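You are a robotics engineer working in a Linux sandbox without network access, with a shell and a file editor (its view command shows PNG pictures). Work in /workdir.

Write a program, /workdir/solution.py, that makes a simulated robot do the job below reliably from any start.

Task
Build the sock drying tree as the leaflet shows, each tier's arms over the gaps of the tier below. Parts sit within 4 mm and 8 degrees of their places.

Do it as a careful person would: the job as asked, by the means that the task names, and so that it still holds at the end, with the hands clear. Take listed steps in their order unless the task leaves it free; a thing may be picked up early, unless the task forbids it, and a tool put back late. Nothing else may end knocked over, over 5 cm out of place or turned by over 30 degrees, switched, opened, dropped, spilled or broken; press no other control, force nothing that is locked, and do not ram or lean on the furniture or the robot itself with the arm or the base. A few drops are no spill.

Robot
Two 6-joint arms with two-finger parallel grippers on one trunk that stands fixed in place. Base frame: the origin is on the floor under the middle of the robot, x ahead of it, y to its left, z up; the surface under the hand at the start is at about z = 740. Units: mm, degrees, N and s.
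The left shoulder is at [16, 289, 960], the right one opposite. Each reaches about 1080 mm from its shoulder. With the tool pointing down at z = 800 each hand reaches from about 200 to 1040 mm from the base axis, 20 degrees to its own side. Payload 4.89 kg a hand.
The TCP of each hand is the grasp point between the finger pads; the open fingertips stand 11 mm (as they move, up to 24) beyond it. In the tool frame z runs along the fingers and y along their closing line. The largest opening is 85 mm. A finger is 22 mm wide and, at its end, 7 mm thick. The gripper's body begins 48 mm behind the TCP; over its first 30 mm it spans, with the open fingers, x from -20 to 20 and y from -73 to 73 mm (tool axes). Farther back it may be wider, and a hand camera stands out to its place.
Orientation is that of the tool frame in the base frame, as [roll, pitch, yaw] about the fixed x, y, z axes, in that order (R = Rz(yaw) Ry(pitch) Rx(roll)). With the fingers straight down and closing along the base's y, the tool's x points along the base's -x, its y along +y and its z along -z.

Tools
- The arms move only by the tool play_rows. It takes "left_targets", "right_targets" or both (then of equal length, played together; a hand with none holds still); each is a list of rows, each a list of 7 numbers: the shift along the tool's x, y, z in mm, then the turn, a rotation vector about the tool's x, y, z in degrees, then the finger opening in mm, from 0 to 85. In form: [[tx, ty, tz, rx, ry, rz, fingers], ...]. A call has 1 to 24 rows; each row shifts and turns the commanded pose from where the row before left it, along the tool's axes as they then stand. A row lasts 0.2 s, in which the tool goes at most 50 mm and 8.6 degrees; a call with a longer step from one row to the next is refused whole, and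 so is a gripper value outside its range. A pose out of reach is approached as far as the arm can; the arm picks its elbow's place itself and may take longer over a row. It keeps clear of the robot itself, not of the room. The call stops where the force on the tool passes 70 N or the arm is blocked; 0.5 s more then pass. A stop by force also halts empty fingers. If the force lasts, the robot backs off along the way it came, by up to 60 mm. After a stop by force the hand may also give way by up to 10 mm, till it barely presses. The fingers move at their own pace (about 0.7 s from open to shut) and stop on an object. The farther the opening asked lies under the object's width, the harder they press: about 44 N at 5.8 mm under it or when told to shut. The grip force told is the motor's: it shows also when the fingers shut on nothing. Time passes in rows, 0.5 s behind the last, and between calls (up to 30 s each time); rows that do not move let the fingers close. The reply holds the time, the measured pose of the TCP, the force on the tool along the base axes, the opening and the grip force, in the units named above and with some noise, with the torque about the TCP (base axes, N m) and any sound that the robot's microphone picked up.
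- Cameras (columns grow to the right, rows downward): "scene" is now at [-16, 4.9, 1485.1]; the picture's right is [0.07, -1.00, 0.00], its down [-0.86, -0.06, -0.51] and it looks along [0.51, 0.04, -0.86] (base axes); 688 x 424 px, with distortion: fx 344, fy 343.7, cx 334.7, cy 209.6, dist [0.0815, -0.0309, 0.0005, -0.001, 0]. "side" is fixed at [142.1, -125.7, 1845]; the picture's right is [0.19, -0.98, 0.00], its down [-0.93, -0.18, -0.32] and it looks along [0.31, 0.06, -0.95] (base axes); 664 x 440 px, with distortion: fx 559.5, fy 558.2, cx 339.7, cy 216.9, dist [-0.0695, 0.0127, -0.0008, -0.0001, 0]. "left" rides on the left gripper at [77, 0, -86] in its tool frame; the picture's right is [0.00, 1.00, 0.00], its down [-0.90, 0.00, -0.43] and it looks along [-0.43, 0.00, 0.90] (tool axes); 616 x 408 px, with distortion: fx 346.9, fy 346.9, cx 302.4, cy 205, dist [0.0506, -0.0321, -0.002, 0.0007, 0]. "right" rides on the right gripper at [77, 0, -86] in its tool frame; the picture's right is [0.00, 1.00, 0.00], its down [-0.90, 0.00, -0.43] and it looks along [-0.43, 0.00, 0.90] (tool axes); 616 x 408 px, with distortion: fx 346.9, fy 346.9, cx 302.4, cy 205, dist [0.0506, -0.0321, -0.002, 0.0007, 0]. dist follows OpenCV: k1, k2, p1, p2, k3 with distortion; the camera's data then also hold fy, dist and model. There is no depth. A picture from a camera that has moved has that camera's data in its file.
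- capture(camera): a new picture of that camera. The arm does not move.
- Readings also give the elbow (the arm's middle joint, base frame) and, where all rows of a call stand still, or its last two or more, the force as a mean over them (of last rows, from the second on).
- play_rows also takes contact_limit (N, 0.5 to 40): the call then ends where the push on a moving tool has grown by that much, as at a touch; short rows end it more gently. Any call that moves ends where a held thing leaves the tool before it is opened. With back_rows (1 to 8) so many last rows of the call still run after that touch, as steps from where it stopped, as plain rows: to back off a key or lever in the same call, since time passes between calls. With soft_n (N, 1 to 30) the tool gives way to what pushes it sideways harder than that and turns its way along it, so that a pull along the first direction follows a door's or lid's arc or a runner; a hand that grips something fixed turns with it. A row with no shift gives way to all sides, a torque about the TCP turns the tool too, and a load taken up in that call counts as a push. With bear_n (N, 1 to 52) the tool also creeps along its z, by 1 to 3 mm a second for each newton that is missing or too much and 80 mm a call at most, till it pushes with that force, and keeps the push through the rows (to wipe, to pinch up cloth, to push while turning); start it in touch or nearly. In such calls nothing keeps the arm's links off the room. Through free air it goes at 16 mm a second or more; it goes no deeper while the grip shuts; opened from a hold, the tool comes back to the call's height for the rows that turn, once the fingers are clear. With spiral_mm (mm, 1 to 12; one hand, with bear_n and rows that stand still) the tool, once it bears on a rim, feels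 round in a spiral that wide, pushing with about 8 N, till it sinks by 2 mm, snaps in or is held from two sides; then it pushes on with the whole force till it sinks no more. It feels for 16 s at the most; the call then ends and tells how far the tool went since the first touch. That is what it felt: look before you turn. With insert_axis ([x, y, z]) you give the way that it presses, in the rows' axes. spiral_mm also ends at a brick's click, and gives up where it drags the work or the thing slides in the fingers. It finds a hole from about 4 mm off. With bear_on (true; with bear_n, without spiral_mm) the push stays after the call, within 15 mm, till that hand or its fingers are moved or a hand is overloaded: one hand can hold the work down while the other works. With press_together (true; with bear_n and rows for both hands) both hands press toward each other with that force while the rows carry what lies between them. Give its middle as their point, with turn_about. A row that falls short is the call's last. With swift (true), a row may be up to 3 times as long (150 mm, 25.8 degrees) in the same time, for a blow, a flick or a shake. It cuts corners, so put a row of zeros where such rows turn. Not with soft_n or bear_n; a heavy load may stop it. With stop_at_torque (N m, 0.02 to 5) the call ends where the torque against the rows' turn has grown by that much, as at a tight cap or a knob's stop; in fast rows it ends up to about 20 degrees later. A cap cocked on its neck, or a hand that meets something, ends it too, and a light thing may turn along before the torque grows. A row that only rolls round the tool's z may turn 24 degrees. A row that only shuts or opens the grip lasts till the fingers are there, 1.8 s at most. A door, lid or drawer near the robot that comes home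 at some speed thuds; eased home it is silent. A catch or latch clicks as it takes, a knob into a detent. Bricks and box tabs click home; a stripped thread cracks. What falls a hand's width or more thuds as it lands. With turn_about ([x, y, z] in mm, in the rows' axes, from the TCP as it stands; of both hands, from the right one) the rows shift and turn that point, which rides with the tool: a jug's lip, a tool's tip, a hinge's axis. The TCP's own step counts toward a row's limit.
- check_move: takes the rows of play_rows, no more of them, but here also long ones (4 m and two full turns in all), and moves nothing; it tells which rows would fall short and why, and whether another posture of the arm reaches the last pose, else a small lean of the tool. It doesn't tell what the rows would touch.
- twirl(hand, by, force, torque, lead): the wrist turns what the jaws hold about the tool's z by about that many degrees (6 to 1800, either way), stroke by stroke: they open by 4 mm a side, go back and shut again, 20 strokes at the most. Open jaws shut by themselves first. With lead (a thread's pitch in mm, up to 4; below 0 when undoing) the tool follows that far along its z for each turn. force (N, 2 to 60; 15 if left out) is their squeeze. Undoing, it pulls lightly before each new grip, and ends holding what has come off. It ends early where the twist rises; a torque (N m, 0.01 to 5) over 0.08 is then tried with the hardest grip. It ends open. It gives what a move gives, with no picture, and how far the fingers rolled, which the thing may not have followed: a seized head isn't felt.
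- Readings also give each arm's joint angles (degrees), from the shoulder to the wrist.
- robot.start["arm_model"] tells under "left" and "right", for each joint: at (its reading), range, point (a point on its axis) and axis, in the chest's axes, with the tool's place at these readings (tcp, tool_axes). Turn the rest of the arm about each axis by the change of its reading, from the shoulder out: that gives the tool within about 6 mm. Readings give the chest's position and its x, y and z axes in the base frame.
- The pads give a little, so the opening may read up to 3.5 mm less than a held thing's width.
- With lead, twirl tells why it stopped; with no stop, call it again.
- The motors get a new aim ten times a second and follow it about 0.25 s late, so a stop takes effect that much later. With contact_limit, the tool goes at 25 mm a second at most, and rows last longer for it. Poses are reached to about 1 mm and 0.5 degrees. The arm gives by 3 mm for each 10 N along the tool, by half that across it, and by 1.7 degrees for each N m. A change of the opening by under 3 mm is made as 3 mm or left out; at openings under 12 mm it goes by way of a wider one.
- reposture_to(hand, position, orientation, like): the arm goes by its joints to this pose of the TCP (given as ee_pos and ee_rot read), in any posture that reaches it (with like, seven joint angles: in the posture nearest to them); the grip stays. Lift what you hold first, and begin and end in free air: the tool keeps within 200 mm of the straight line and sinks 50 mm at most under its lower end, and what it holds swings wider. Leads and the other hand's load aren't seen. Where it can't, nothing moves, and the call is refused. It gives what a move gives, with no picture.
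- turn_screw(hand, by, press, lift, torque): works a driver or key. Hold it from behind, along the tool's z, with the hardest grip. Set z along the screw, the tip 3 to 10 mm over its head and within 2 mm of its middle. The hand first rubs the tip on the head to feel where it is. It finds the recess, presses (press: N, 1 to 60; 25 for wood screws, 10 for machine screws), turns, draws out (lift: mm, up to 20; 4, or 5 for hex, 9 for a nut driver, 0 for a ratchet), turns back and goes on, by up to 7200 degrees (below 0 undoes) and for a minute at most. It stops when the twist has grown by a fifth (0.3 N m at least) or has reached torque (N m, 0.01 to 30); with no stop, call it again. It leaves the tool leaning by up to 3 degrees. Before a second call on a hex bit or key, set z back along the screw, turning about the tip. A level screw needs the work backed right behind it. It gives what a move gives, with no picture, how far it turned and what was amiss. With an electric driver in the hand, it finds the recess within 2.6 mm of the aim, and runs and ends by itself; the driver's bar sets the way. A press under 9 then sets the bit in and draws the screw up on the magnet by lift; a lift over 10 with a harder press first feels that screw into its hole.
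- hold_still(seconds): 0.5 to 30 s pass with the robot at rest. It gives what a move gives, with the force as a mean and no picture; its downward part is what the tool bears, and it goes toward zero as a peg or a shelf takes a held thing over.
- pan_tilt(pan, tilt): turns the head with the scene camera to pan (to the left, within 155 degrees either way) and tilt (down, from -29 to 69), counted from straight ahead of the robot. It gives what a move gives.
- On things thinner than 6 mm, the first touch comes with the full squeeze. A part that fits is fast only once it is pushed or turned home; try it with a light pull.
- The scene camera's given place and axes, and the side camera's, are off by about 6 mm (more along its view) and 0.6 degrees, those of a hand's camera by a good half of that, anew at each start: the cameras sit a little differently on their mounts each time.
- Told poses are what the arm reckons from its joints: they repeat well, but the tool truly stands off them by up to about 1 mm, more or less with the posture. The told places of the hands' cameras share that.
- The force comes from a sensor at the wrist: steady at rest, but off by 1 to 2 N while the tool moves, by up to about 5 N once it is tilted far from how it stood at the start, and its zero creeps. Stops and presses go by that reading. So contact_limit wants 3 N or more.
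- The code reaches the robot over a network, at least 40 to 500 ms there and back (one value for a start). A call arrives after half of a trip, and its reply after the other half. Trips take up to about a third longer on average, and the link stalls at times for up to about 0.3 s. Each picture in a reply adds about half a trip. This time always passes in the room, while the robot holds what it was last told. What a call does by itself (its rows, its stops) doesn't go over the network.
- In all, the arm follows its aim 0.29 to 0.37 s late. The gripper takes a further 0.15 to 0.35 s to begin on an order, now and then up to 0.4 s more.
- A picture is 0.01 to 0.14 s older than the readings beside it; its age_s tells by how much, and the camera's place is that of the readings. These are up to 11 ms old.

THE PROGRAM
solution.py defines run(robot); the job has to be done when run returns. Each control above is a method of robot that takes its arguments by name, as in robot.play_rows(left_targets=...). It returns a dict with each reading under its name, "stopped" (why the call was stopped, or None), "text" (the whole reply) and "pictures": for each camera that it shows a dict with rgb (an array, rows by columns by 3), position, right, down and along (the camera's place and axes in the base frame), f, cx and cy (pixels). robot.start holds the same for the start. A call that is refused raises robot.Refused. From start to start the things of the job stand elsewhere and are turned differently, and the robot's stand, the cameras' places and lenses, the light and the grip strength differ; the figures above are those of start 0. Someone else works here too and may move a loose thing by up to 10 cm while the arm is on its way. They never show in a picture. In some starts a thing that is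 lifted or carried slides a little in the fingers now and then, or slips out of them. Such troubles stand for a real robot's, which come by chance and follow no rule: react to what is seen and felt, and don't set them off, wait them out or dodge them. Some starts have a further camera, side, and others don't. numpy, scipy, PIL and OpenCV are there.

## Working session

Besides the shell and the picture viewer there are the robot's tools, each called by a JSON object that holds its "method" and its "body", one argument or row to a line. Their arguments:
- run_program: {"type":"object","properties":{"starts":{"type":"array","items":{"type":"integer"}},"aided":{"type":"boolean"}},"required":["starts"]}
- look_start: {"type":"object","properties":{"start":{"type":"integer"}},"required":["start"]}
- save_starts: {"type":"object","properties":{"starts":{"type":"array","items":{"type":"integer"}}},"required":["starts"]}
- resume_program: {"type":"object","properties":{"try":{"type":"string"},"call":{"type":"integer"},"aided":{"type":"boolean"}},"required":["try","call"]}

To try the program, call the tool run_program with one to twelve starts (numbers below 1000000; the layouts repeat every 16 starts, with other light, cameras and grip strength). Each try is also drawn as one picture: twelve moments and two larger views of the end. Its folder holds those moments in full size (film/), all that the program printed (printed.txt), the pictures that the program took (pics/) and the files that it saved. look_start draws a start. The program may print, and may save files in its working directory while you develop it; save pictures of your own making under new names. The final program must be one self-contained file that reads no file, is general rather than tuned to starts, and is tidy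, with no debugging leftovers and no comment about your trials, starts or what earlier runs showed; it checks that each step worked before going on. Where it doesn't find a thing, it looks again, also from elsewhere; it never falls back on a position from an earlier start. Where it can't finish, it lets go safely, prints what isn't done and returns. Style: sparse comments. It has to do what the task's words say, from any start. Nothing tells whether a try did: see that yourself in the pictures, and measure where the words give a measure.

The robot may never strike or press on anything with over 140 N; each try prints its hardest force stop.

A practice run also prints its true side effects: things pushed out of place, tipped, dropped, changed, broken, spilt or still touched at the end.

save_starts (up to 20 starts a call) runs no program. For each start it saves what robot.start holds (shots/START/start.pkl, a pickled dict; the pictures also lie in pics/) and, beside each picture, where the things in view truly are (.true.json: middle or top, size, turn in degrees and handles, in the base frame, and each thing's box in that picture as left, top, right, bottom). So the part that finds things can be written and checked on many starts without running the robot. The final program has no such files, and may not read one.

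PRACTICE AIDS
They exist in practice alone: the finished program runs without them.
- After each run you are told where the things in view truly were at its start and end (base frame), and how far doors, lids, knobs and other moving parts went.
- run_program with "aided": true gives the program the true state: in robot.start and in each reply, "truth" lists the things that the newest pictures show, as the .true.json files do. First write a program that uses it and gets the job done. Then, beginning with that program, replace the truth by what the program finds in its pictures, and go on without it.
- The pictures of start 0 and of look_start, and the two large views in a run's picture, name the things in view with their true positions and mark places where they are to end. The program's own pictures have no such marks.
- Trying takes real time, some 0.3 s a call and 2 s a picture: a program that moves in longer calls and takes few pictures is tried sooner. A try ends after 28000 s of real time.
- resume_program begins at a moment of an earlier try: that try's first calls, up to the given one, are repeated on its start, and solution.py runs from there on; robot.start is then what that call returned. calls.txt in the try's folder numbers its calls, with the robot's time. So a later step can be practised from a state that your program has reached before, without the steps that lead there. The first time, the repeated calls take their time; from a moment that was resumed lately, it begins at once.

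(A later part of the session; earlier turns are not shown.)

```bash
cd /workdir/dev; cat a_vision.py
```

```text
"""Builds the sock drying tree: foot, three stems with three arms each, finial.

Parts are located by fitting edge models to pictures of the hand cameras. Poses are 4x4 matrices
in the base frame; units are mm, degrees and N.
"""
from copy import copy

import cv2
import numpy as np
from scipy.spatial.transform import Rotation

X, Y, Z = np.eye(3)
RANDOM = np.random.default_rng(0)


# ---------------------------------------------------------------- geometry

def unit(v):
    v = np.asarray(v, float)
    return v / (np.linalg.norm(v, axis=-1, keepdims=True) + 1e-12)


def pose(p=(0, 0, 0), R=np.eye(3)):
    T = np.eye(4)
    T[:3, :3], T[:3, 3] = R, p
    return T


def rotation(vector):
    return Rotation.from_rotvec(vector, degrees=True).as_matrix()


def rotvec(R):
    return Rotation.from_matrix(R).as_rotvec(degrees=True)


def turn(axis, angle):
    return pose(R=rotation(np.asarray(axis, float) * angle))


def frame(p, z, x):
    z = unit(z)
    y = unit(np.cross(z, x))
    return pose(p, np.c_[np.cross(y, z), y, z])


def inverse(T):
    return pose(-T[:3, :3].T @ T[:3, 3], T[:3, :3].T)


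def apply(T, points):
    return np.asarray(points) @ T[:3, :3].T + T[:3, 3]


def heading(angle):
    return np.array([np.cos(np.radians(angle)), np.sin(np.radians(angle)), 0.0])


def bearing(v):
    return np.degrees(np.arctan2(v[1], v[0]))


def wrap(angle, period=360.0):
    return (angle + period / 2) % period - period / 2


def angle_between(a, b):
    return np.degrees(np.arccos(np.clip(unit(a) @ unit(b), -1, 1)))


def distance(A, B):
    return np.linalg.norm(A[:3, 3] - B[:3, 3])


def nudged(T, step, about):
    """T after a shift and turn (6 numbers) given in the frame `about`."""
    return about @ pose(step[:3], rotation(step[3:])) @ inverse(about) @ T


# ---------------------------------------------------------------- shapes

class Shape:
    """A part made of turned bodies: its solid, and edge samples with the normals of both faces."""

    def __init__(self, name, tint):
        self.name, self.tint = name, tint
        self.bodies = []
        self.edges = np.zeros((0, 4, 3))
        self.crease = np.zeros(0, bool)
        self.solid = np.zeros(0, bool)

    def turned(self, profile, at=np.eye(4), sides=48, creases=(), hole=False, gap=2.0):
        """Adds the (radius, height) profile revolved about the z axis of `at`."""
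        profile = np.array(profile, float)
        run = np.diff(profile, axis=0)
        normal = unit(np.c_[run[:, 1], -run[:, 0]])
        pitch = 360 / sides
        stretch = 1 / np.cos(np.radians(pitch / 2))
        rows = []
        for j, (r, h) in enumerate(profile[:-1]):
            def face(i, angle):
                return normal[i, 0] * heading(angle) + normal[i, 1] * Z

            if j and r and run[j - 1, 0] * run[j, 1] > run[j - 1, 1] * run[j, 0]:
                count = max(12, int(2 * np.pi * r / gap))
                for angle in (np.arange(count) + 0.5) * 360 / count:
                    flat = angle - wrap(angle, pitch) if sides < 12 else angle
                    point = r / np.cos(np.radians(angle - flat)) * heading(angle) + h * Z
                    rows.append(([point, heading(flat + 90), face(j - 1, flat), face(j, flat)], j in creases))
            count = int(np.linalg.norm(run[j]) / gap) if run[j, 1] and not hole else 0
            for angle in np.arange(sides) * pitch:
                out = stretch * heading(angle + pitch / 2)
                for s in (np.arange(count) + 0.5) / max(count, 1):
                    point = (r + s * run[j, 0]) * out + (h + s * run[j, 1]) * Z
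                    along = unit(run[j, 0] * out + run[j, 1] * Z)
                    rows.append(([point, along, face(j, angle), face(j, angle + pitch)], False))
        edges = np.array([row[0] for row in rows]) @ at[:3, :3].T
        edges[:, 0] += at[:3, 3]
        self.edges = np.concatenate([self.edges, edges])
        self.crease = np.r_[self.crease, [row[1] for row in rows]]
        self.solid = np.r_[self.solid, [not hole] * len(rows)]
        if not hole:
            wall = profile[profile[:, 0] > 0]
            self.bodies.append((inverse(at), np.maximum.accumulate(wall[:, 1]), wall[:, 0]))
        return self

    def contains(self, points, margin=0.0):
        inside = np.zeros(points.shape[:-1], bool)
        for local, heights, radii in self.bodies:
            q = apply(local, points)
            r = np.hypot(q[..., 0], q[..., 1]) - margin
            near = (r < radii.max()) & (q[..., 2] > heights[0] - margin) & (q[..., 2] < heights[-1] + margin)
            inside[near] |= r[near] < np.interp(q[..., 2][near], heights, radii)
        return inside


class Boxes:
    def __init__(self, boxes):
        self.boxes = np.array(boxes, float)

    def contains(self, points, margin=0.0):
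        inside = np.zeros(points.shape[:-1], bool)
        for low, high in self.boxes:
            inside |= ((points > low - margin) & (points < high + margin)).all(-1)
        return inside

    def surface(self, gap=4.0):
        points = []
        for low, high in self.boxes:
            axes = [np.linspace(a, b, int((b - a) / gap) + 2) for a, b in zip(low, high)]
            grid = np.stack(np.meshgrid(*axes), -1).reshape(-1, 3)
            points.append(grid[((grid == low) | (grid == high)).any(1)])
        return np.concatenate(points)


def fingertip(opening):
    """How far the fingertips stand beyond the TCP."""
    return np.interp(opening, [0, 15, 30, 45, 60, 75, 85], [24.4, 24.3, 23.5, 21.8, 19, 14.8, 11])


def gripper(opening):
    half, tip = opening / 2, fingertip(opening)
    boxes = [[(-20, -45, -80), (20, 45, -46)], [(-38, -38, -190), (38, 38, -76)],
             [(-60, -20, -108), (-36, 20, -66)], [(36, -16, -116), (100, 16, -88)]]
    for low, high in [[(-8, half, tip - 3), (8, half + 7, tip)],
                      [(-11, half, tip - 38), (11, half + 7, tip - 3)],
                      [(-8, half + 7, tip - 45), (8, half + 12, tip - 6)],
                      [(-15, half + 3, tip - 58), (15, half + 30, tip - 38)],
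                      [(-19, 0, -70), (19, min(half + 50, 73), tip - 58)]]:
        boxes += [[low, high], [(low[0], -high[1], low[2]), (high[0], -low[1], high[2])]]
    return Boxes(boxes)


# A part's origin is the point that meets the mouth of its socket; z points out of the socket.
# The foot's origin is the mouth of its hub. x is normal to a flat of the hexagon.
HUB_HEIGHT = 36.0
STEM_PITCH = 60.0
TUBES = [turn(Z, 120 * k) @ pose((36, 0, 31)) @ turn(Y, 45) for k in range(3)]
HEX_MOUTH = [(12, 0), (9.15, 0), (7.55, -1.6), (7.55, -6)]

FOOT = (Shape('foot', 'white')
        .turned([(20, -16), (20, 0), (0, 0)], creases=(1,), gap=3.0)
        .turned([(87, -36), (92, -18), (0, -18)], gap=4.0)
        .turned(HEX_MOUTH, sides=6, creases=(2,), hole=True, gap=1.0))

SOCKET = Shape('socket', 'white').turned(HEX_MOUTH, sides=6, creases=(2,), hole=True, gap=0.7)

STEM = (Shape('stem', 'green')
        .turned([(0, 0), (14, 0), (14, STEM_PITCH), (0, STEM_PITCH)], creases=(2,))
        .turned([(0, -18), (6.3, -18), (7.2, -17), (7.2, 0), (0, 0)], sides=6)
        .turned(HEX_MOUTH, pose(STEM_PITCH * Z), sides=6, creases=(2,), hole=True, gap=1.5))
for tube in TUBES:
    STEM.turned([(9.5, -32), (9.5, 0), (0, 0)], tube, creases=(1,))
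    STEM.turned([(9, 0), (7.7, 0), (6.25, -1.4), (6.25, -6)], tube, creases=(2,), hole=True)

ARM = Shape('arm', 'wood').turned([(0, -24), (5.2, -24), (6, -23.2), (6, 94), (9, 97.5), (9, 103),
                                   (6, 106.5), (0, 108)])
FINIAL = Shape('finial', 'wood').turned([(0, -12), (6.4, -12), (7.2, -11), (7.2, 0), (14, 0), (14, 4), (9, 8),
                                         (13.5, 14), (15, 18), (15, 22), (12.8, 26.5), (9, 29), (0, 32)])
CUP = Shape('cup', 'wood').turned([(18, -12), (18, 0), (0, 0)])


# ---------------------------------------------------------------- pictures

def ramp(value, low, high):
    return np.clip((value - low) / (high - low), 0, 1)


def sample(image, uv):
    flat = uv.reshape(-1, 2).astype(np.float32)
    padded = np.concatenate([flat, np.zeros((-len(flat) % 512, 2), np.float32)]).reshape(-1, 512, 2)
    values = cv2.remap(image, padded, None, cv2.INTER_LINEAR, borderMode=cv2.BORDER_REPLICATE)
    return values.reshape((-1,) + image.shape[2:])[:len(flat)].reshape(uv.shape[:-1] + image.shape[2:])


class View:
    """One picture with its camera's pose and the things that may stand in front of the parts."""

    def __init__(self, picture, mount=np.eye(4), balance=(1, 1, 1), screens=()):
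        self.told = frame(picture['position'], picture['along'], picture['right'])
        self.pose = self.told @ mount
        self.focal = np.array([picture['f'], picture.get('fy', picture['f'])])
        self.centre = np.array([picture['cx'], picture['cy']])
        self.dist = np.array(picture.get('dist', np.zeros(5)), float)
        self.screens = list(screens)
        self.rgb = cv2.GaussianBlur(picture['rgb'].astype(np.float32), (0, 0), 0.7) * np.float32(balance)
        self.size = np.array(self.rgb.shape[1::-1])
        self.level = np.log(self.rgb + 25)
        r, g, b = cv2.split(cv2.GaussianBlur(self.rgb, (0, 0), 0.8) + 4)
        self.tints = {
            'green': ramp((g - r) / g, 0.10, 0.22) * ramp((g - b) / g, 0.0, 0.08),
            'wood': ramp((r - b) / r, 0.14, 0.28) * ramp((r - g) / r, -0.02, 0.04) * ramp(r, 25, 50),
            'white': ramp(b / r, 0.72, 0.85) * ramp(b, 70, 110)}

    @property
    def eye(self):
        return self.pose[:3, 3]

    def pixels(self, points):
        q = (points - self.eye) @ self.pose[:3, :3]
        x, y = (np.clip(q[..., i] / np.maximum(q[..., 2], 1), -1.7, 1.7) for i in (0, 1))
        k1, k2, p1, p2, k3 = self.dist
        r2 = np.minimum(x * x + y * y, 2.5)
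        k = 1 + r2 * (k1 + r2 * (k2 + r2 * k3))
        return self.centre + self.focal * np.stack([x * k + 2 * p1 * x * y + p2 * (r2 + 2 * x * x),
                                                    y * k + p1 * (r2 + 2 * y * y) + 2 * p2 * x * y], -1)

    def shows(self, uv, border=4):
        return ((uv > border) & (uv < self.size - 1 - border)).all(-1)

    def outline(self, shape, T, others=()):
        """Visible edge points, their outward normals in the picture, and which are silhouettes."""
        edges = shape.edges
        to_eye = apply(inverse(T), self.eye) - edges[:, 0]
        a, b = ((edges[:, i] * to_eye).sum(1) > 0 for i in (2, 3))
        keep = (a != b) | (a & b & shape.crease)
        edges, rim = edges[keep] @ T[:3, :3].T, ((a != b) & shape.solid)[keep]
        points = edges[:, 0] + T[:3, 3]
        uv = self.pixels(points)
        reach = unit(self.eye - points)[:, None] * np.geomspace(3, 260, 70)[:, None]
        before, behind = points[:, None] + reach, points[:, None] - reach
        before = np.where(((before - self.eye) @ self.pose[:3, 2] > 30)[..., None], before, before[:, :1])
        seen = self.shows(uv) & ~shape.contains(apply(inverse(T), before), -0.4).any(1)
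        for other, at in [*others, *self.screens]:
            margin = 1.0 if isinstance(other, Boxes) else -0.2
            seen[seen] = ~other.contains(apply(inverse(at), before[seen]), margin).any(1)
            if other is shape is ARM:
                seen[seen] = ~other.contains(apply(inverse(at), behind[seen]), 2.5).any(1)
        along = self.pixels(points + edges[:, 1]) - uv
        length = np.linalg.norm(along, axis=1)
        normals = unit(along)[:, ::-1] * (1, -1)
        normals *= np.sign(((self.pixels(points + edges[:, 2] + edges[:, 3]) - uv) * normals).sum(1) + 1e-9)[:, None]
        seen &= length > 0.3 * self.focal[0] / np.linalg.norm(points - self.eye, axis=1)
        return points[seen], normals[seen], rim[seen]

    def nearest_edges(self, uv, normals, reach):
        """Offset to the strongest edge along each normal, and a 0..1 measure of its strength."""
        steps = np.arange(-reach - 0.5, reach + 0.51, 0.5)
        line = uv[:, None] + steps[:, None] * normals[:, None]
        side = (normals[:, ::-1] * (1, -1))[:, None]
        colour = sum(sample(self.rgb, line + k * side) for k in (-1, 0, 1)) / 3
        slope = np.linalg.norm(colour[:, 2:] - colour[:, :-2], axis=2)
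        steps = steps[1:-1]
        peaks = (slope[:, 1:-1] >= slope[:, :-2]) & (slope[:, 1:-1] > slope[:, 2:])
        best = (slope[:, 1:-1] * peaks / (1 + (steps[1:-1] / reach * 1.5) ** 2)).argmax(1) + 1
        rows = np.arange(len(uv))
        before, top, after = (slope[rows, best + k] for k in (-1, 0, 1))
        offset = steps[best] + 0.25 * np.clip((after - before) / (2 * top - before - after + 1e-6), -1, 1)
        relative = top / (colour[rows, best + 1].mean(1) + 40)
        return offset, peaks.any(1) * relative ** 2 / (relative ** 2 + 0.06 ** 2)

    def likeness(self, tint, uv, normals, rim, width):
        """How much each pixel looks like an edge of a part of that tint, from 0 to 1."""
        inner, outer = uv - width * normals, uv + width * normals
        contrast = np.linalg.norm(sample(self.level, inner) - sample(self.level, outer), axis=-1)
        a, b = sample(self.tints[tint], inner), sample(self.tints[tint], outer)
        return np.where(rim, a * (1 - 0.3 * b), np.maximum(a, b)) * contrast / (contrast + 0.15) * self.shows(uv)


class Guess:
    """A part's supposed pose, and how far it may shift and turn along the axes of `about`."""

    def __init__(self, shape, T, spread, about=None):
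        self.shape, self.pose, self.spread = shape, T, np.array(spread, float)
        self.about = pose(T[:3, 3]) if about is None else about
        self.prior = T
        self.fit = 0.0
        self.support = 0

    def drift(self):
        D = inverse(self.about) @ self.pose @ inverse(self.prior) @ self.about
        return np.r_[D[:3, 3], rotvec(D[:3, :3])]

    def pivot(self):
        return pose(apply(self.pose @ inverse(self.prior), self.about[:3, 3]), self.about[:3, :3])


def in_front(guess, guesses, standing):
    return [(g.shape, g.pose) for g in guesses if g is not guess] + list(standing)


def search(views, guess, others=(), count=1500):
    """Moves the guess to the pose within its spread that matches the pictures best."""
    steps, spread = np.zeros((1, 6)), guess.spread.copy()
    about, start = guess.pivot(), guess.pose
    for width in (3.0, 2.2, 1.6, 1.1, 0.8):
        lead = nudged(start, steps[0], about)
        trials = steps[RANDOM.integers(len(steps), size=count)] + RANDOM.normal(size=(count, 6)) * spread
        trials[:len(steps)] = steps
        turns = rotation(trials[:, 3:]) @ rotation(steps[0, 3:]).T
        score, total = np.zeros(count), 1e-6
        for view in views:
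            points, normals, rim = view.outline(guess.shape, lead, others)
            if len(points) < 5:
                continue
            some = np.unique(np.linspace(0, len(points) - 1, 130).astype(int))
            local = apply(inverse(about), points[some]) - steps[0, :3]
            moved = apply(about, local @ turns.transpose(0, 2, 1) + trials[:, None, :3])
            pixels = max(1.3, width * view.focal[0] / np.linalg.norm(points.mean(0) - view.eye))
            score += len(points) * view.likeness(guess.shape.tint, view.pixels(moved), normals[some], rim[some],
                                                 pixels).mean(1)
            total += len(points)
        score = score / total - 0.003 * ((trials / guess.spread) ** 2).sum(1)
        steps = trials[np.argsort(-score)[:25]]
        spread *= 0.45
    guess.pose = nudged(start, steps[0], about)
    return guess


def twist_rows(gradient, points, about):
    R = about[:3, :3]
    return np.c_[gradient @ R, np.radians(np.cross(points - about[:3, 3], gradient)) @ R]


def refine(views, guesses, standing=(), slack=(0.6, 0.1), mount_slack=None, reaches=(4, 3, 2, 1.5, 1.5)):
    """Fits all guesses to all views at once. Each camera may be off by `slack` (mm, degrees), and
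    all of them together by `mount_slack`, whose share is returned. Shading makes a round part look
    slimmer, so each silhouette may also swell or shrink by some pixels."""
    pairs = [(i, j) for i in range(len(guesses)) for j in range(len(views))]
    spreads = np.concatenate([g.spread for g in guesses] + [np.repeat(slack, 3)] * len(views)
                             + [np.repeat(mount_slack or (1e-3, 1e-3), 3), np.full(len(pairs), 0.7)])
    offsets, swells = np.zeros((len(views) + 1, 6)), np.zeros(len(pairs))
    origins = [view.pose for view in views]
    for reach in reaches:
        blocks, misses, weights, owners = [np.zeros((0, len(spreads)))], [[]], [[]], [[]]
        for k, (i, j) in enumerate(pairs):
            guess, view = guesses[i], views[j]
            points, normals, rim = view.outline(guess.shape, guess.pose, in_front(guess, guesses, standing))
            if len(points) < 5:
                continue
            uv = view.pixels(points)
            miss, strength = view.nearest_edges(uv + swells[k] * rim[:, None] * normals, normals, reach)
            gradient = np.stack([((view.pixels(points + 0.1 * e) - uv) * normals).sum(1) / 0.1 for e in np.eye(3)], 1)
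            block = np.zeros((len(points), len(guesses) + len(offsets), 6))
            block[:, i] = twist_rows(gradient, points, guess.pivot())
            block[:, len(guesses) + j] = block[:, -1] = -twist_rows(gradient, points, view.pose)
            blocks.append(np.c_[block.reshape(len(points), -1), np.outer(rim, np.eye(len(pairs))[k])])
            misses.append(miss)
            weights.append(strength)
            owners.append([i] * len(points))
        J, miss, strength, owner = (np.concatenate(a) for a in (blocks, misses, weights, owners))
        state = np.concatenate([g.drift() for g in guesses] + [offsets.ravel(), swells])
        step = np.zeros(len(spreads))
        for scale in reach * np.array([0.6, 0.45, 0.35, 0.3]):
            w = strength / (1 + ((miss - J @ step) / scale) ** 2) ** 2 / 0.6 ** 2
            step = np.linalg.solve(J.T @ (J * w[:, None]) + np.diag(spreads ** -2.0),
                                   J.T @ (w * miss) - state / spreads ** 2)
        agrees = (abs(miss - J @ step) < 0.8) * strength
        swells += step[-len(pairs):]
        step = step[:-len(pairs)].reshape(-1, 6)
        for i, guess in enumerate(guesses):
            guess.pose = nudged(guess.pose, step[i], guess.pivot())
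            guess.support = int((owner == i).sum())
            guess.fit = agrees[owner == i].sum() / max(guess.support, 20)
        offsets += step[len(guesses):]
        for view, origin, offset in zip(views, origins, offsets[:-1] + offsets[-1]):
            view.pose = origin @ pose(offset[:3], rotation(offset[3:]))
    for view, origin in zip(views, origins):
        view.fitted, view.pose = view.pose, origin
    return pose(offsets[-1, :3], rotation(offsets[-1, 3:]))
```

```bash
cd /workdir/dev; cat b_find.py c_motion.py
```

```text
# ---------------------------------------------------------------- spotting parts

class Plan:
    """A picture redrawn as the level plane at height z, seen from above."""

    def __init__(self, view, z, cell, box=((150, -750), (950, 750))):
        self.z, self.cell, self.low = z, cell, np.array(box[0], float)
        xs, ys = (np.arange(a, b, cell) for a, b in zip(*box))
        points = np.stack([*np.meshgrid(xs, ys, indexing='ij'), np.full((len(xs), len(ys)), z)], -1)
        self.uv = view.pixels(points).astype(np.float32)
        self.seen = view.shows(self.uv) & ((points - view.eye) @ view.pose[:3, 2] > 0)

    def of(self, image):
        return cv2.remap(image, self.uv, None, cv2.INTER_LINEAR) * self.seen

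    def ring(self, image, inner, outer, sector=None):
        n = int(outer / self.cell) + 1
        x, y = np.mgrid[-n:n + 1, -n:n + 1] * self.cell
        kernel = (np.hypot(x, y) >= inner) & (np.hypot(x, y) <= outer)
        if sector is not None:
            kernel &= abs(wrap(np.degrees(np.arctan2(y, x)) - sector)) < 23
        return cv2.filter2D(image, -1, np.float32(kernel / kernel.sum()), borderType=cv2.BORDER_CONSTANT)

    def peaks(self, score, least, apart, most=12):
        score, found = score.copy(), []
        while len(found) < most and score.max() > least:
            i, j = np.unravel_index(score.argmax(), score.shape)
            found.append((np.r_[self.low + self.cell * np.array([i, j]), self.z], (i, j)))
            cv2.circle(score, (int(j), int(i)), int(apart / self.cell), 0, -1)
        return found


def table_edge(view, table, foot):
    """The y at which the wooden top ends on the right; a wall with fittings stands beyond it."""
    plan = Plan(view, table, 4.0, ((foot[0] - 100, foot[1] - 850), (foot[0] + 450, foot[1] - 430)))
    yellow = plan.of(view.level[..., 0] - view.level[..., 2])
    step = np.convolve(np.median(yellow[:, 6:] - yellow[:, :-6], 0), np.ones(5) / 5, 'same')
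    return plan.low[1] + plan.cell * (step.argmax() + 3) if step.max() > 0.08 else foot[1] - 560


def spot_foot(view, table):
    """Pale discs of the foot's size, best first."""
    plan = Plan(view, table + 18, 3.0)
    blue = plan.of(view.level[..., 2] * 2 - view.level[..., 0])
    steps = [plan.ring(blue, 80, 89, a) - plan.ring(blue, 96, 106, a) for a in range(0, 360, 45)]
    score = np.clip(steps, -0.3, 0.3).mean(0) / 0.3 * plan.ring(plan.of(view.tints['white']), 30, 85)
    return [pose((*p[:2], table + HUB_HEIGHT)) for p, _ in plan.peaks(score, 0.3, 100, 3)]


def spot_green(view, z):
    plan = Plan(view, z, 2.5)
    green = plan.of(view.tints['green'])
    return [p for p, _ in plan.peaks(plan.ring(green, 0, 30) - plan.ring(green, 55, 70), 0.25, 55)]


def spot_knobs(view, z):
    """Small wooden things that stand out from their ground, best first."""
    plan = Plan(view, z, 2.0)
    wood = plan.of(view.tints['wood'])
    around = [plan.ring(wood + ~plan.seen, 28, 36, a) for a in range(0, 360, 45)]
    return [p for p, _ in plan.peaks(plan.ring(wood, 0, 13) - np.sort(around, 0)[-3:].mean(0), 0.45, 35)]


def spot_bars(view, z, box=((150, -750), (950, 750)), least=0.35):
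    """Wooden bars of an arm's size, as middle and direction, best first."""
    plan = Plan(view, z, 2.0, box)
    yellow = plan.of(cv2.GaussianBlur(view.rgb[..., 0] - view.rgb[..., 2], (0, 0), 0.6))
    yellow = cv2.GaussianBlur(yellow, (0, 0), 0.7)
    wood = plan.of(view.tints['wood']) * cv2.erode(np.uint8(plan.seen), np.ones((11, 11)))
    best, angles = np.zeros_like(yellow), np.zeros_like(yellow)
    for angle in range(0, 180, 2):
        along, across = heading(angle)[1::-1], heading(angle + 90)[1::-1]
        flanks = [cv2.warpAffine(yellow, np.c_[np.eye(2), side * across * 10 / plan.cell], yellow.shape[::-1])
                  for side in (-1, 1)]
        ridge = wood * np.clip((yellow - np.maximum(*flanks)) / (0.4 * np.maximum(yellow, 10)), -0.3, 1)
        kernel = np.zeros((67, 67), np.float32)
        np.add.at(kernel, tuple(np.rint(33 + np.outer(along[::-1], np.linspace(-33, 33, 200))).astype(int)), 1 / 200)
        score = cv2.filter2D(np.float32(ridge), -1, kernel, borderType=cv2.BORDER_CONSTANT)
        angles[score > best] = angle
        best = np.maximum(best, score)
    bars = []
    while len(bars) < 12:
        top = plan.peaks(best, least, 0, 1)
        if not top:
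            break
        middle, (i, j) = top[0]
        bars.append((middle, heading(angles[i, j])))
        ends = [np.array([j, i]) + side * heading(angles[i, j])[1::-1] * 100 / plan.cell for side in (-1, 1)]
        cv2.line(best, *(tuple(map(int, end)) for end in ends), 0, 11)
    return bars


# ---------------------------------------------------------------- hands

class Trouble(Exception):
    """A step did not work; the part is looked for and tried again."""


def blend(A, B, s):
    return pose(A[:3, 3] + s * (B[:3, 3] - A[:3, 3]), A[:3, :3] @ rotation(s * rotvec(A[:3, :3].T @ B[:3, :3])))


def twist(A, B):
    return np.linalg.norm(rotvec(A[:3, :3].T @ B[:3, :3]))


def line(A, B, step=35.0, swing=7.5):
    count = int(max(distance(A, B) / step, twist(A, B) / swing)) + 1
    return [blend(A, B, (k + 1) / count) for k in range(count)]


def raised(T, height):
    return pose(height * Z) @ T


class Hand:
    def __init__(self, robot, name):
        self.robot, self.name = robot, name
        self.side = 1 if name == 'left' else -1
        model = robot.start['arm_model'][name]
        self.used = [i for i, axis in enumerate(model['axis']) if any(axis)]
        chest = pose(robot.start['chest position'], np.array(robot.start['chest axes']).T)
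        self.home = np.array(model['at'])[self.used]
        self.limits = np.array(model['range'])[self.used]
        self.hinges = apply(chest, model['point'])[self.used]
        self.axes = unit(np.array(model['axis'])[self.used] @ chest[:3, :3].T)
        self.home_tool = chest @ frame(model['tcp'], model['tool_axes'][2], model['tool_axes'][0])
        self.read(robot.start)
        self.aim, self.opening = self.pose, min(self.width, 85.0)
        self.lens = inverse(self.pose) @ View(robot.start['pictures'][name]).told
        self.mount, self.balance = np.eye(4), np.ones(3)
        self.load = None
        self.wall = -np.inf

    def read(self, reply):
        def value(key):
            return np.array(reply[f'{self.name}_{key}'], float)

        self.pose = pose(value('ee_pos'), Rotation.from_euler('xyz', value('ee_rot'), degrees=True).as_matrix())
        self.joints = value('joint angles')[self.used]
        self.width = float(value('grip_width'))
        self.force = value('mean force' if f'{self.name}_mean force' in reply else 'contact_force')

    def forward(self, joints):
        """Tool pose, joint points and joint axes at these joint angles."""
        T, points, axes = np.eye(4), [], []
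        for hinge, axis, R in zip(self.hinges, self.axes, rotation(self.axes * (joints - self.home)[:, None])):
            points.append(apply(T, hinge))
            axes.append(T[:3, :3] @ axis)
            T = T @ pose(hinge - R @ hinge, R)
        return T @ self.home_tool, np.array(points), np.array(axes)

    def solve(self, T):
        """Joint angles that reach T in the starting posture with the wrist off the wall, or None."""
        joints = self.home.copy()
        for _ in range(40):
            now, points, axes = self.forward(joints)
            pointing = now[:3, 2]
            miss = np.r_[(T[:3, 3] - now[:3, 3]) / 300, T[:3, 2] - pointing]
            if abs(miss).max() < 1e-3:
                break
            J = np.c_[np.cross(axes, now[:3, 3] - points) / 300, np.cross(axes, pointing)][:5].T
            step = np.degrees(np.linalg.solve(J.T @ J + 1e-4 * np.eye(5), J.T @ miss))
            joints[:5] += step / max(1, abs(step).max() / 20)
        else:
            return None
        joints[5] = wrap(joints[5] + rotvec(T[:3, :3] @ now[:3, :3].T) @ axes[5])
        fits = (joints > self.limits[:, 0] + 4).all() and (joints < self.limits[:, 1] - 3).all()
        return joints if fits and 15 < joints[4] < 165 and points[3:, 1].min() > self.wall else None

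    def bend(self, T):
        joints = self.solve(T)
        return np.inf if joints is None else joints[2]

    def swing(self, A, B):
        """A straight way from A to B on which the wrist turns the way round that its joints allow."""
        first, last = self.solve(A), self.solve(B)
        first = self.joints if first is None else first
        knots = [A] + [pose(A[:3, 3] + s * (B[:3, 3] - A[:3, 3]), self.forward(first + s * (last - first))[0][:3, :3])
                       for s in (0.25, 0.5, 0.75) if twist(A, B) > 30 or abs(last - first).max() > 90] + [B]
        return [T for a, b in zip(knots, knots[1:]) for T in line(a, b)]

    def rows(self, path):
        steps = [inverse(a) @ b for a, b in zip([self.aim] + path, path)]
        return [[*map(float, D[:3, 3]), *map(float, rotvec(D[:3, :3])), float(self.opening)] for D in steps]

    def can_follow(self, path):
        knots = [path[i] for i in np.unique(np.linspace(0, len(path) - 1, 24).round().astype(int))]
        try:
            return 'short' not in self.robot.check_move(**{f'{self.name}_targets': self.rows(knots)})['text']
        except self.robot.Refused:
            return False

    def play(self, path, **options):
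        """Follows the poses; returns why it stopped early, or None."""
        while path:
            count = int(np.ceil(len(path) / np.ceil(len(path) / 24)))
            part, path = path[:count], path[count:]
            reply = self.robot.play_rows(**{f'{self.name}_targets': self.rows(part)}, **options)
            self.read(reply)
            self.aim = self.pose if reply['stopped'] else part[-1]
            if reply['stopped']:
                return reply['stopped']
        return None

    def follow(self, path):
        """Moves through free air and checks the arrival and the load."""
        goal = path[-1]
        for _ in range(3):
            stopped = self.play(path + [goal])
            if self.load and self.width < self.load.width - 4:
                raise Trouble(f'the {self.load.shape.name} slipped out')
            if stopped:
                raise Trouble(f'the {self.name} hand was stopped: {stopped}')
            if distance(self.pose, goal) < 1.5 and twist(self.pose, goal) < 0.9:
                return
            self.aim = self.pose
            if distance(self.pose, goal) > 25:
                break
            path = line(self.pose, goal, 10)
        if distance(self.pose, goal) > 4:
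            raise Trouble(f'the {self.name} hand fell short')

    def move(self, goal, step=35.0):
        self.follow(line(self.aim, goal, step))

    def grip(self, opening):
        self.opening = opening
        self.play([self.aim] * 3)

    def solids(self):
        held = [(self.load.shape, self.pose @ self.load.grip)] if self.load else []
        return [(gripper(self.width), self.pose)] + held


class Load:
    def __init__(self, shape, grip, width):
        self.shape, self.grip, self.width = shape, grip, width
```

```bash
cd /workdir/dev; cat d_task.py
```

```text
# ---------------------------------------------------------------- the job

DEPTH = {STEM: 18.0, ARM: 24.0, FINIAL: 12.0}
THICKNESS = {STEM: 28.0, ARM: 12.0, FINIAL: 30.0}
OPENING = {STEM: 42.0, ARM: 21.0, FINIAL: 44.0}
HOLD_AT = {STEM: 48.0, ARM: 42.0, FINIAL: 20.0}
STORED_AT = {STEM: 23.0, ARM: 22.0, FINIAL: 17.0}
GOOD_FIT = 0.5
STAND_OFF = 16.0
POKES = [(0, 0), (-2, 0), (2, 0), (0, 1.8), (0, -1.8), (-4, 0), (4, 0)]


class Job:
    def __init__(self, robot):
        self.robot = robot
        self.left, self.right = Hand(robot, 'left'), Hand(robot, 'right')
        self.table = 740.0
        self.scene_shift = np.zeros(3)
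        self.tree = []
        self.loose = {STEM: [], ARM: [], FINIAL: []}

    def other(self, hand):
        return self.right if hand is self.left else self.left

    # ------------------------------------------------------------ moving about

    def obstacles(self, hand):
        return self.tree + [(shape, T) for shape, poses in self.loose.items() for T in poses] + self.other(hand).solids()

    def blocked(self, hand, path, margin, obstacles=None):
        body = gripper(hand.opening).surface(max(3.0, min(margin, 10.0)))
        if hand.load:
            body = np.r_[body, apply(hand.load.grip, hand.load.shape.edges[::20, 0])]
        for T in path:
            points = apply(T, body)
            if points[:, 2].min() < self.table + margin:
                return True
            for shape, at in self.obstacles(hand) if obstacles is None else obstacles:
                near = points[np.linalg.norm(points - at[:3, 3], axis=1) < (230 if isinstance(shape, Boxes) else 135)]
                if len(near) and shape.contains(apply(inverse(at), near), margin).any():
                    return True
        return False

    def route(self, hand, goal, then=()):
        """A clear way up, across and down to the goal, from where the hand can go on to `then`."""
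        if any(hand.solve(T) is None for T in (goal, *then)):
            return None
        start = hand.aim
        low = max(start[2, 3], goal[2, 3])
        for height in (None, *(low + np.arange(0, 260, 35))):
            A, B = (start, goal) if height is None else (raised(T, height - T[2, 3]) for T in (start, goal))
            if hand.solve(B) is None:
                continue
            across = hand.swing(A, B)
            if self.blocked(hand, across, 22.0):
                continue
            path = line(start, A, 25) + across + line(B, goal, 20)
            if self.blocked(hand, line(B, goal, 15), 2.0):
                return None
            return path if hand.can_follow(path + list(then)) else None
        return None

    def travel(self, hand, goals):
        """Goes to the first of the goals that can be reached."""
        for goal in goals:
            path = self.route(hand, goal)
            if path:
                hand.follow(path)
                return
        raise Trouble(f'the {hand.name} hand has no clear way')

    def park(self, hand):
        spots = [frame((x, y * hand.side, self.table + 290), -Z, -X) for x, y in ((470, 320), (520, 280), (520, 380))]
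        if distance(hand.pose, spots[0]) > 5:
            self.travel(hand, spots)

    def viewpoint(self, hand, target, azimuth, elevation, reach):
        back = np.cos(np.radians(elevation)) * heading(azimuth) + np.sin(np.radians(elevation)) * Z
        return frame(target + reach * back, -back, heading(azimuth - 90)) @ inverse(hand.lens)

    def overlook(self, hand, target, reach, azimuth=180.0):
        hand.opening = 85.0
        self.travel(hand, [self.viewpoint(hand, target, azimuth - hand.side * aside, elevation, reach + farther)
                           for farther in (0, 80, 160) for aside in (0, 60, -60) for elevation in (72, 89)])
        return self.look(hand)

    # ------------------------------------------------------------ seeing

    def look(self, hand):
        screens = [(gripper(h.width), h.pose) for h in (self.left, self.right)]
        return View(self.robot.capture(camera=hand.name)['pictures'][hand.name], hand.mount, hand.balance, screens)

    def look_round(self):
        view = View(self.robot.capture(camera='scene')['pictures']['scene'])
        view.pose = pose(self.scene_shift) @ view.pose
        return view

    def fit_foot(self, view):
        for T in spot_foot(view, self.table)[:2]:
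            guess = search([view], Guess(FOOT, T, (4, 4, 4, 0.2, 0.2, 1)))
            guess = Guess(FOOT, guess.pose, (3, 3, 3, 0.2, 0.2, 0.1))
            refine([view], [guess])
            if guess.fit > GOOD_FIT:
                trials = [Guess(SOCKET, guess.pose @ turn(Z, a), (0.4, 0.4, 0.4, 0.1, 0.1, 8)) for a in range(0, 60, 15)]
                for trial in trials:
                    refine([view], [trial], reaches=(2, 2, 1.5, 1.5))
                return max(trials, key=lambda g: g.fit).pose
        return None

    def find_foot(self, hand):
        scene = self.look_round()
        spots = [T[:3, 3] for T in spot_foot(scene, self.table)]
        spots = [p for p in spots if 200 < p[0] < 800 and abs(p[1]) < 400]
        for spot in spots + [np.array([x, y, self.table]) for y in (0, 150, -150) for x in (420, 560)]:
            foot = self.fit_foot(self.overlook(hand, spot, 270))
            if foot is not None:
                if spots and np.linalg.norm(foot[:3, 3] - spots[0]) < 35:
                    self.scene_shift[:2] += foot[:2, 3] - spots[0][:2]
                self.right.wall = table_edge(scene, self.table, foot[:3, 3]) + 25
                return foot
        raise Trouble('the foot is not to be seen')

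    def calibrate(self, hand, foot):
        """Finds how the hand's camera sits, and where the foot is, from several views of the foot."""
        views = []
        hand.opening = 85.0
        for azimuth, elevation, reach in ((180, 75, 270), (235, 62, 185), (150, 65, 175), (70, 62, 185), (110, 35, 230)):
            self.travel(hand, [self.viewpoint(hand, foot[:3, 3], hand.side * azimuth, elevation + up, reach + up)
                               for up in (0, 12, 24)])
            views.append(self.look(hand))
            seen = self.fit_foot(views[-1])
            if seen is None or distance(seen, foot) > 20:
                raise Trouble('the foot is not where it was')
            if len(views) == 1:
                foot = raised(seen, self.table + HUB_HEIGHT - seen[2, 3])
                hand.mount = hand.mount @ pose((foot[:3, 3] - seen[:3, 3]) @ views[0].pose[:3, :3])
            for view in views:
                view.pose = view.told @ hand.mount
            guess = Guess(FOOT, foot, (8, 8, 4, 0.05, 0.05, 4))
            hand.mount = hand.mount @ refine(views, [guess], slack=(0.5, 0.06), mount_slack=(3.5, 0.4),
                                             reaches=(12, 8, 5, 3, 2, 1.5, 1.5))
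            foot = guess.pose
        if guess.fit < GOOD_FIT:
            raise Trouble('the views of the foot disagree')
        dish = apply(guess.pose, [55 * heading(a) - 28 * Z for a in range(0, 360, 10)])
        white = np.median(sample(views[0].rgb, views[0].pixels(dish)), 0)
        hand.balance = hand.balance * white.mean() / white
        return guess.pose

    def prepare(self):
        for hand in (self.right, self.left):
            self.park(hand)
        for hand in (self.right, self.left):
            foot = self.calibrate(hand, self.find_foot(hand) if not self.tree else self.tree[0][1])
            self.tree = [(FOOT, foot)]
            self.park(hand)
        self.table = foot[2, 3] - HUB_HEIGHT

    def seeds(self, view, shape):
        """Groups of rough poses, one group for each likely part in the view."""
        z = self.table + STORED_AT[shape]
        if shape is STEM:
            return [[pose((*p[:2], z)) @ turn(Z, a) for a in range(0, 120, 30)] for p in spot_green(view, z + 32)]
        if shape is FINIAL:
            return [[pose((*p[:2], z))] for p in spot_knobs(view, z + 12)]
        box = None if view.eye[2] > self.table + 600 else (view.eye[:2] - 330, view.eye[:2] + 330)
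        bars = spot_bars(view, z, box) if box else spot_bars(view, z)
        return [[frame(p - 42 * s * d, s * d, Z) for s in (1, -1)] for p, d in bars]

    def stored_guess(self, shape, T, play):
        spread = (play, play, 0.8, 0.5, 0.5, 2.5 * play if shape is STEM else 0.4 * play)
        return Guess(shape, T, spread, pose(apply(T, HOLD_AT[shape] * Z)))

    def fit_stored(self, view, shape, T, play):
        guess = self.stored_guess(shape, T, play)
        search([view], guess, [(CUP, T)] if shape is not ARM else (), 600)
        refine([view], [guess], [(CUP, guess.pose)] if shape is not ARM else ())
        return guess

    def find(self, hand, shape):
        """Renews the list of loose parts of this shape."""
        foot = self.tree[0][1][:3, 3]
        spots = [group[0][:3, 3] for group in self.seeds(self.look_round(), shape)]
        spots = [p for p in spots if 130 < np.linalg.norm((p - foot)[:2]) < 520 and (p - foot)[1] * hand.side > 0]
        if shape is not FINIAL and spots:
            spots.insert(0, np.median(spots, 0))
        for spot in spots:
            view = self.overlook(hand, spot, 330 if shape is not FINIAL else 240)
            found = [max((self.fit_stored(view, shape, T, 5) for T in group), key=lambda g: g.fit)
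                     for group in self.seeds(view, shape)]
            found = [g for g in found if g.fit > GOOD_FIT + 0.1 and np.linalg.norm((g.pose[:3, 3] - foot)[:2]) > 100]
            if found:
                self.loose[shape] = sorted((g.pose for g in found), key=lambda T: -T[0, 3] if shape is ARM else T[0, 3])
                return
        raise Trouble(f'no {shape.name} is to be seen')

    # ------------------------------------------------------------ picking up

    def grasps(self, hand, shape, T):
        """Tool poses that hold the part, best first. The later ones tip the wrist away from the robot."""
        away = unit((T[:3, 3] - hand.hinges[0]) * (1, 1, 0))
        if shape is ARM:
            axis = unit(T[:3, 2] * (1, 1, 0))
            across = np.cross(axis, Z) * np.sign(np.cross(axis, Z) @ away)
            for lean, roll in ((25, 0), (25, 10), (25, 17), (12, 0), (12, 17)):
                back = unit(np.tan(np.radians(lean)) * axis + np.tan(np.radians(roll)) * across + Z)
                yield frame(apply(T, HOLD_AT[ARM] * Z) + (15 + roll / 8) * back, -back, -axis)
            return
        yaws = bearing(T[:3, 0]) + np.arange(0, 360, 60) if shape is STEM else bearing(away) + np.arange(0, 360, 30)
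        for lean in (0, 12, 22):
            for yaw in sorted(yaws, key=lambda a: abs(wrap(a - bearing(-away))))[:1 if lean else 3]:
                back = unit(Z - np.tan(np.radians(lean)) * heading(yaw))
                yield frame(apply(T, HOLD_AT[shape] * Z) + (14 if shape is STEM else 8) * back, -back, heading(yaw))

    def pick(self, hand, shape):
        if not self.loose[shape]:
            self.find(hand, shape)
        part = self.loose[shape][0]
        hand.opening = OPENING[shape]
        for grasp in self.grasps(hand, shape, part):
            lift = [raised(grasp, height) for height in (0, 60, 120, 180)]
            path = all(hand.bend(T) < 157 for T in lift) and self.route(hand, lift[1], lift)
            if path:
                break
        else:
            raise Trouble(f'the {shape.name} is out of reach')
        hand.follow(path)
        seen = self.fit_stored(self.look(hand), shape, part, 3)
        if seen.fit < GOOD_FIT:
            self.loose[shape] = []
            raise Trouble(f'the {shape.name} is not where it was')
        grasp = min(self.grasps(hand, shape, seen.pose), key=lambda T: twist(T, grasp))
        hand.follow(line(hand.aim, raised(grasp, 50), 15) + line(raised(grasp, 50), raised(grasp, 26), 12))
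        self.loose[shape].pop(0)
        if hand.play(line(hand.aim, grasp, 3) + [grasp], contact_limit=8):
            hand.move(raised(grasp, 60), 15)
            self.loose[shape] = []
            raise Trouble(f'the fingers met something beside the {shape.name}')
        hand.grip(0.0)
        if abs(hand.width - THICKNESS[shape]) > 3.5:
            hand.grip(OPENING[shape])
            hand.move(raised(grasp, 60), 15)
            self.loose[shape] = []
            raise Trouble(f'the fingers missed the {shape.name}')
        hand.load = Load(shape, inverse(hand.pose) @ seen.pose, hand.width)
        hand.follow(line(hand.aim, raised(grasp, 24), 6) + line(raised(grasp, 24), raised(grasp, 70), 20))

    # ------------------------------------------------------------ fitting

    def seat(self, step):
        """The tree's topmost stem (or the foot), and the poses that the step's part may take on it."""
        shape, tube = step
        index = max(i for i, (s, _) in enumerate(self.tree) if s in (FOOT, STEM))
        base, T = self.tree[index]
        if shape is ARM:
            return index, [T @ TUBES[tube] @ turn(Z, a) for a in range(0, 360, 5)]
        top = T if base is FOOT else T @ pose(STEM_PITCH * Z)
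        turns = range(0, 360, 60) if base is FOOT else range(60, 360, 120) if shape is STEM else range(0, 360, 10)
        return index, [top @ turn(Z, a) for a in turns]

    def watch(self, hand, step):
        """Puts the hand's camera where it sees the socket from the side, past the tree's arms."""
        socket = self.seat(step)[1][0]
        centre = np.r_[self.tree[0][1][:2, 3], socket[2, 3] + 10]
        arms = [bearing(T[:3, 2]) for shape, T in self.tree[-4:] if shape is ARM]

        def merit(azimuth):
            aside = abs(wrap(azimuth - bearing(socket[:3, 2]), 180)) if step[0] is ARM else 90
            gap = min([abs(wrap(azimuth - a)) for a in arms] + [25])
            return min(aside, 50) + gap - 0.15 * abs(azimuth - 105 * hand.side)

        hand.opening = 85.0
        azimuths = sorted(hand.side * np.arange(75, 146, 10), key=merit, reverse=True)
        self.travel(hand, [self.viewpoint(hand, centre, azimuth, elevation, 305)
                           for elevation in (22, 32) for azimuth in azimuths])

    def held_guess(self, hand, play):
        load = hand.load
        grip_point = apply(hand.pose @ load.grip, HOLD_AT[load.shape] * Z)
        spread = (play, 0.6, play, 0.8, 1.5 * play, play if load.shape is STEM else 0.8)
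        return Guess(load.shape, hand.pose @ load.grip, spread, pose(grip_point, hand.pose[:3, :3]))

    def fit_beside_tree(self, hand, step, make_guess):
        """Fits the top of the tree, and a part at it, to the pictures of both hands."""
        index, _ = self.seat(step)
        views = [self.look(hand), self.look(self.other(hand))]
        shape, T = self.tree[index]
        standing = self.tree[:index] + self.tree[index + 1:]
        base = Guess(shape, T, (1, 1, 0.7, 0.4, 0.4, 1.5))
        refine(views, [base], standing + [(step[0], make_guess().pose)])
        if base.fit < GOOD_FIT:
            raise Trouble('the tree is not where it was')
        self.tree[index] = (shape, base.pose)
        trials = []
        for part in (make_guess(), search(views, make_guess(), self.tree)):
            trials.append((part, copy(base)))
            refine(views, trials[-1], standing)
        part, base = max(trials, key=lambda pair: pair[0].fit)
        self.tree[index] = (shape, base.pose)
        return part

    def measure(self, hand, step):
        held = self.fit_beside_tree(hand, step, lambda: self.held_guess(hand, 5))
        if held.fit < GOOD_FIT - 0.15:
            raise Trouble(f'the held {held.shape.name} is not to be seen')
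        hand.load.grip = inverse(hand.pose) @ held.pose

    def insertion(self, hand, step, out):
        """Tool poses that hold the part `out` mm before its place, nearest to the present one first."""
        tools = [T @ pose(out * Z) @ inverse(hand.load.grip) for T in self.seat(step)[1]]
        return sorted(tools, key=lambda T: twist(T, hand.pose))

    def carry(self, hand, step):
        out = DEPTH[step[0]] + STAND_OFF
        tools = self.insertion(hand, step, out)
        tools.sort(key=lambda T: round(angle_between(T[:3, 2], -Z) / 3))
        for tool in tools:
            joints = hand.solve(tool)
            if joints is None or abs(joints[5]) > 163:
                continue
            seated = pose(-out * (tool @ hand.load.grip)[:3, 2]) @ tool
            path = self.route(hand, tool, [seated])
            if path:
                hand.follow(path)
                return
        raise Trouble('the socket is out of reach')

    def shortfall(self, hand, step):
        place = self.seat(step)[1][0]
        return apply(inverse(place), (hand.pose @ hand.load.grip)[:3, 3])[2]

    def line_up(self, hand, step):
        for _ in range(4):
            self.measure(hand, step)
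            ready = self.insertion(hand, step, DEPTH[step[0]] + STAND_OFF)[0]
            if distance(ready, hand.pose) < 4 and twist(ready, hand.pose) < 4:
                return
            hand.move(ready, 10)
        raise Trouble(f'the {step[0].name} does not stay put in the fingers')

    def insert(self, hand, step):
        """Pushes the part in gently; where it meets the rim, tries again a little to one side."""
        depth = DEPTH[step[0]]
        for aside in POKES:
            self.line_up(hand, step)
            shift = pose(self.seat(step)[1][0][:3, :2] @ aside)
            ready, near, home = (shift @ self.insertion(hand, step, out)[0] for out in (depth + STAND_OFF, depth + 4, -0.7))
            hand.play(line(hand.aim, near, 4) + line(near, home, 1.6) + [home] * 2, contact_limit=6)
            short = self.shortfall(hand, step)
            if short < 2.0:
                return
            hand.aim = hand.pose
            hand.move(pose((ready[:3, 3] - home[:3, 3]) * (1 - short / (depth + STAND_OFF))) @ hand.pose, 5)
        raise Trouble(f'the {step[0].name} does not go in')

    def release(self, hand):
        shape, part = hand.load.shape, hand.pose @ hand.load.grip
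        hand.load = None
        hand.grip(THICKNESS[shape] + 16)
        hand.aim = hand.pose
        hand.follow(line(hand.aim, raised(hand.aim, 30), 10) + line(raised(hand.aim, 30), raised(hand.aim, 75), 20))
        return part

    def confirm(self, hand, step, left_at):
        def place():
            return min(self.seat(step)[1], key=lambda T: twist(T, left_at))

        part = self.fit_beside_tree(hand, step, lambda: Guess(step[0], place(), (0.5, 0.5, 4, 1.5, 1.5, 2), place()))
        error = inverse(place()) @ part.pose
        print('   seat error', error[:3, 3].round(1), round(angle_between(error[:3, 2], Z), 1))
        if part.fit < GOOD_FIT - 0.1 or np.linalg.norm(error[:3, 3]) > 3 or angle_between(error[:3, 2], Z) > 6:
            raise Trouble(f'the {step[0].name} does not sit in its place')
        self.tree.append((step[0], part.pose))

    def add(self, step):
        hand = self.right if step[0] is ARM else self.left
        self.watch(self.other(hand), step)
        self.pick(hand, step[0])
        self.carry(hand, step)
        self.insert(hand, step)
        self.confirm(hand, step, self.release(hand))


def run(robot):
    job = Job(robot)
    job.prepare()
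    steps = [(STEM, None), (ARM, 0), (ARM, 1), (ARM, 2)] * 3 + [(FINIAL, None)]
    last = None
    for step in steps:
        hand = job.right if step[0] is ARM else job.left
        if last is not None and hand is not last:
            job.park(last)
        last = hand
        for attempt in range(3):
            try:
                job.add(step)
                break
            except Trouble as trouble:
                print('TROUBLE', trouble)
                slipped = 'slipped' in str(trouble)
                for h in (job.left, job.right):
                    job.look(h)
                job.look_round()
                if slipped:
                    hand.load = None
                    job.loose[step[0]] = []
                    at = hand.pose[:3, 3].copy()
                    hand.grip(85.0)
                    job.overlook(hand, np.r_[at[:2], 745], 330)
                if hand.load or attempt == 2 or 'sit in' in str(trouble) or 'tree is' in str(trouble):
                    return
    job.park(job.left)
    job.park(job.right)
```

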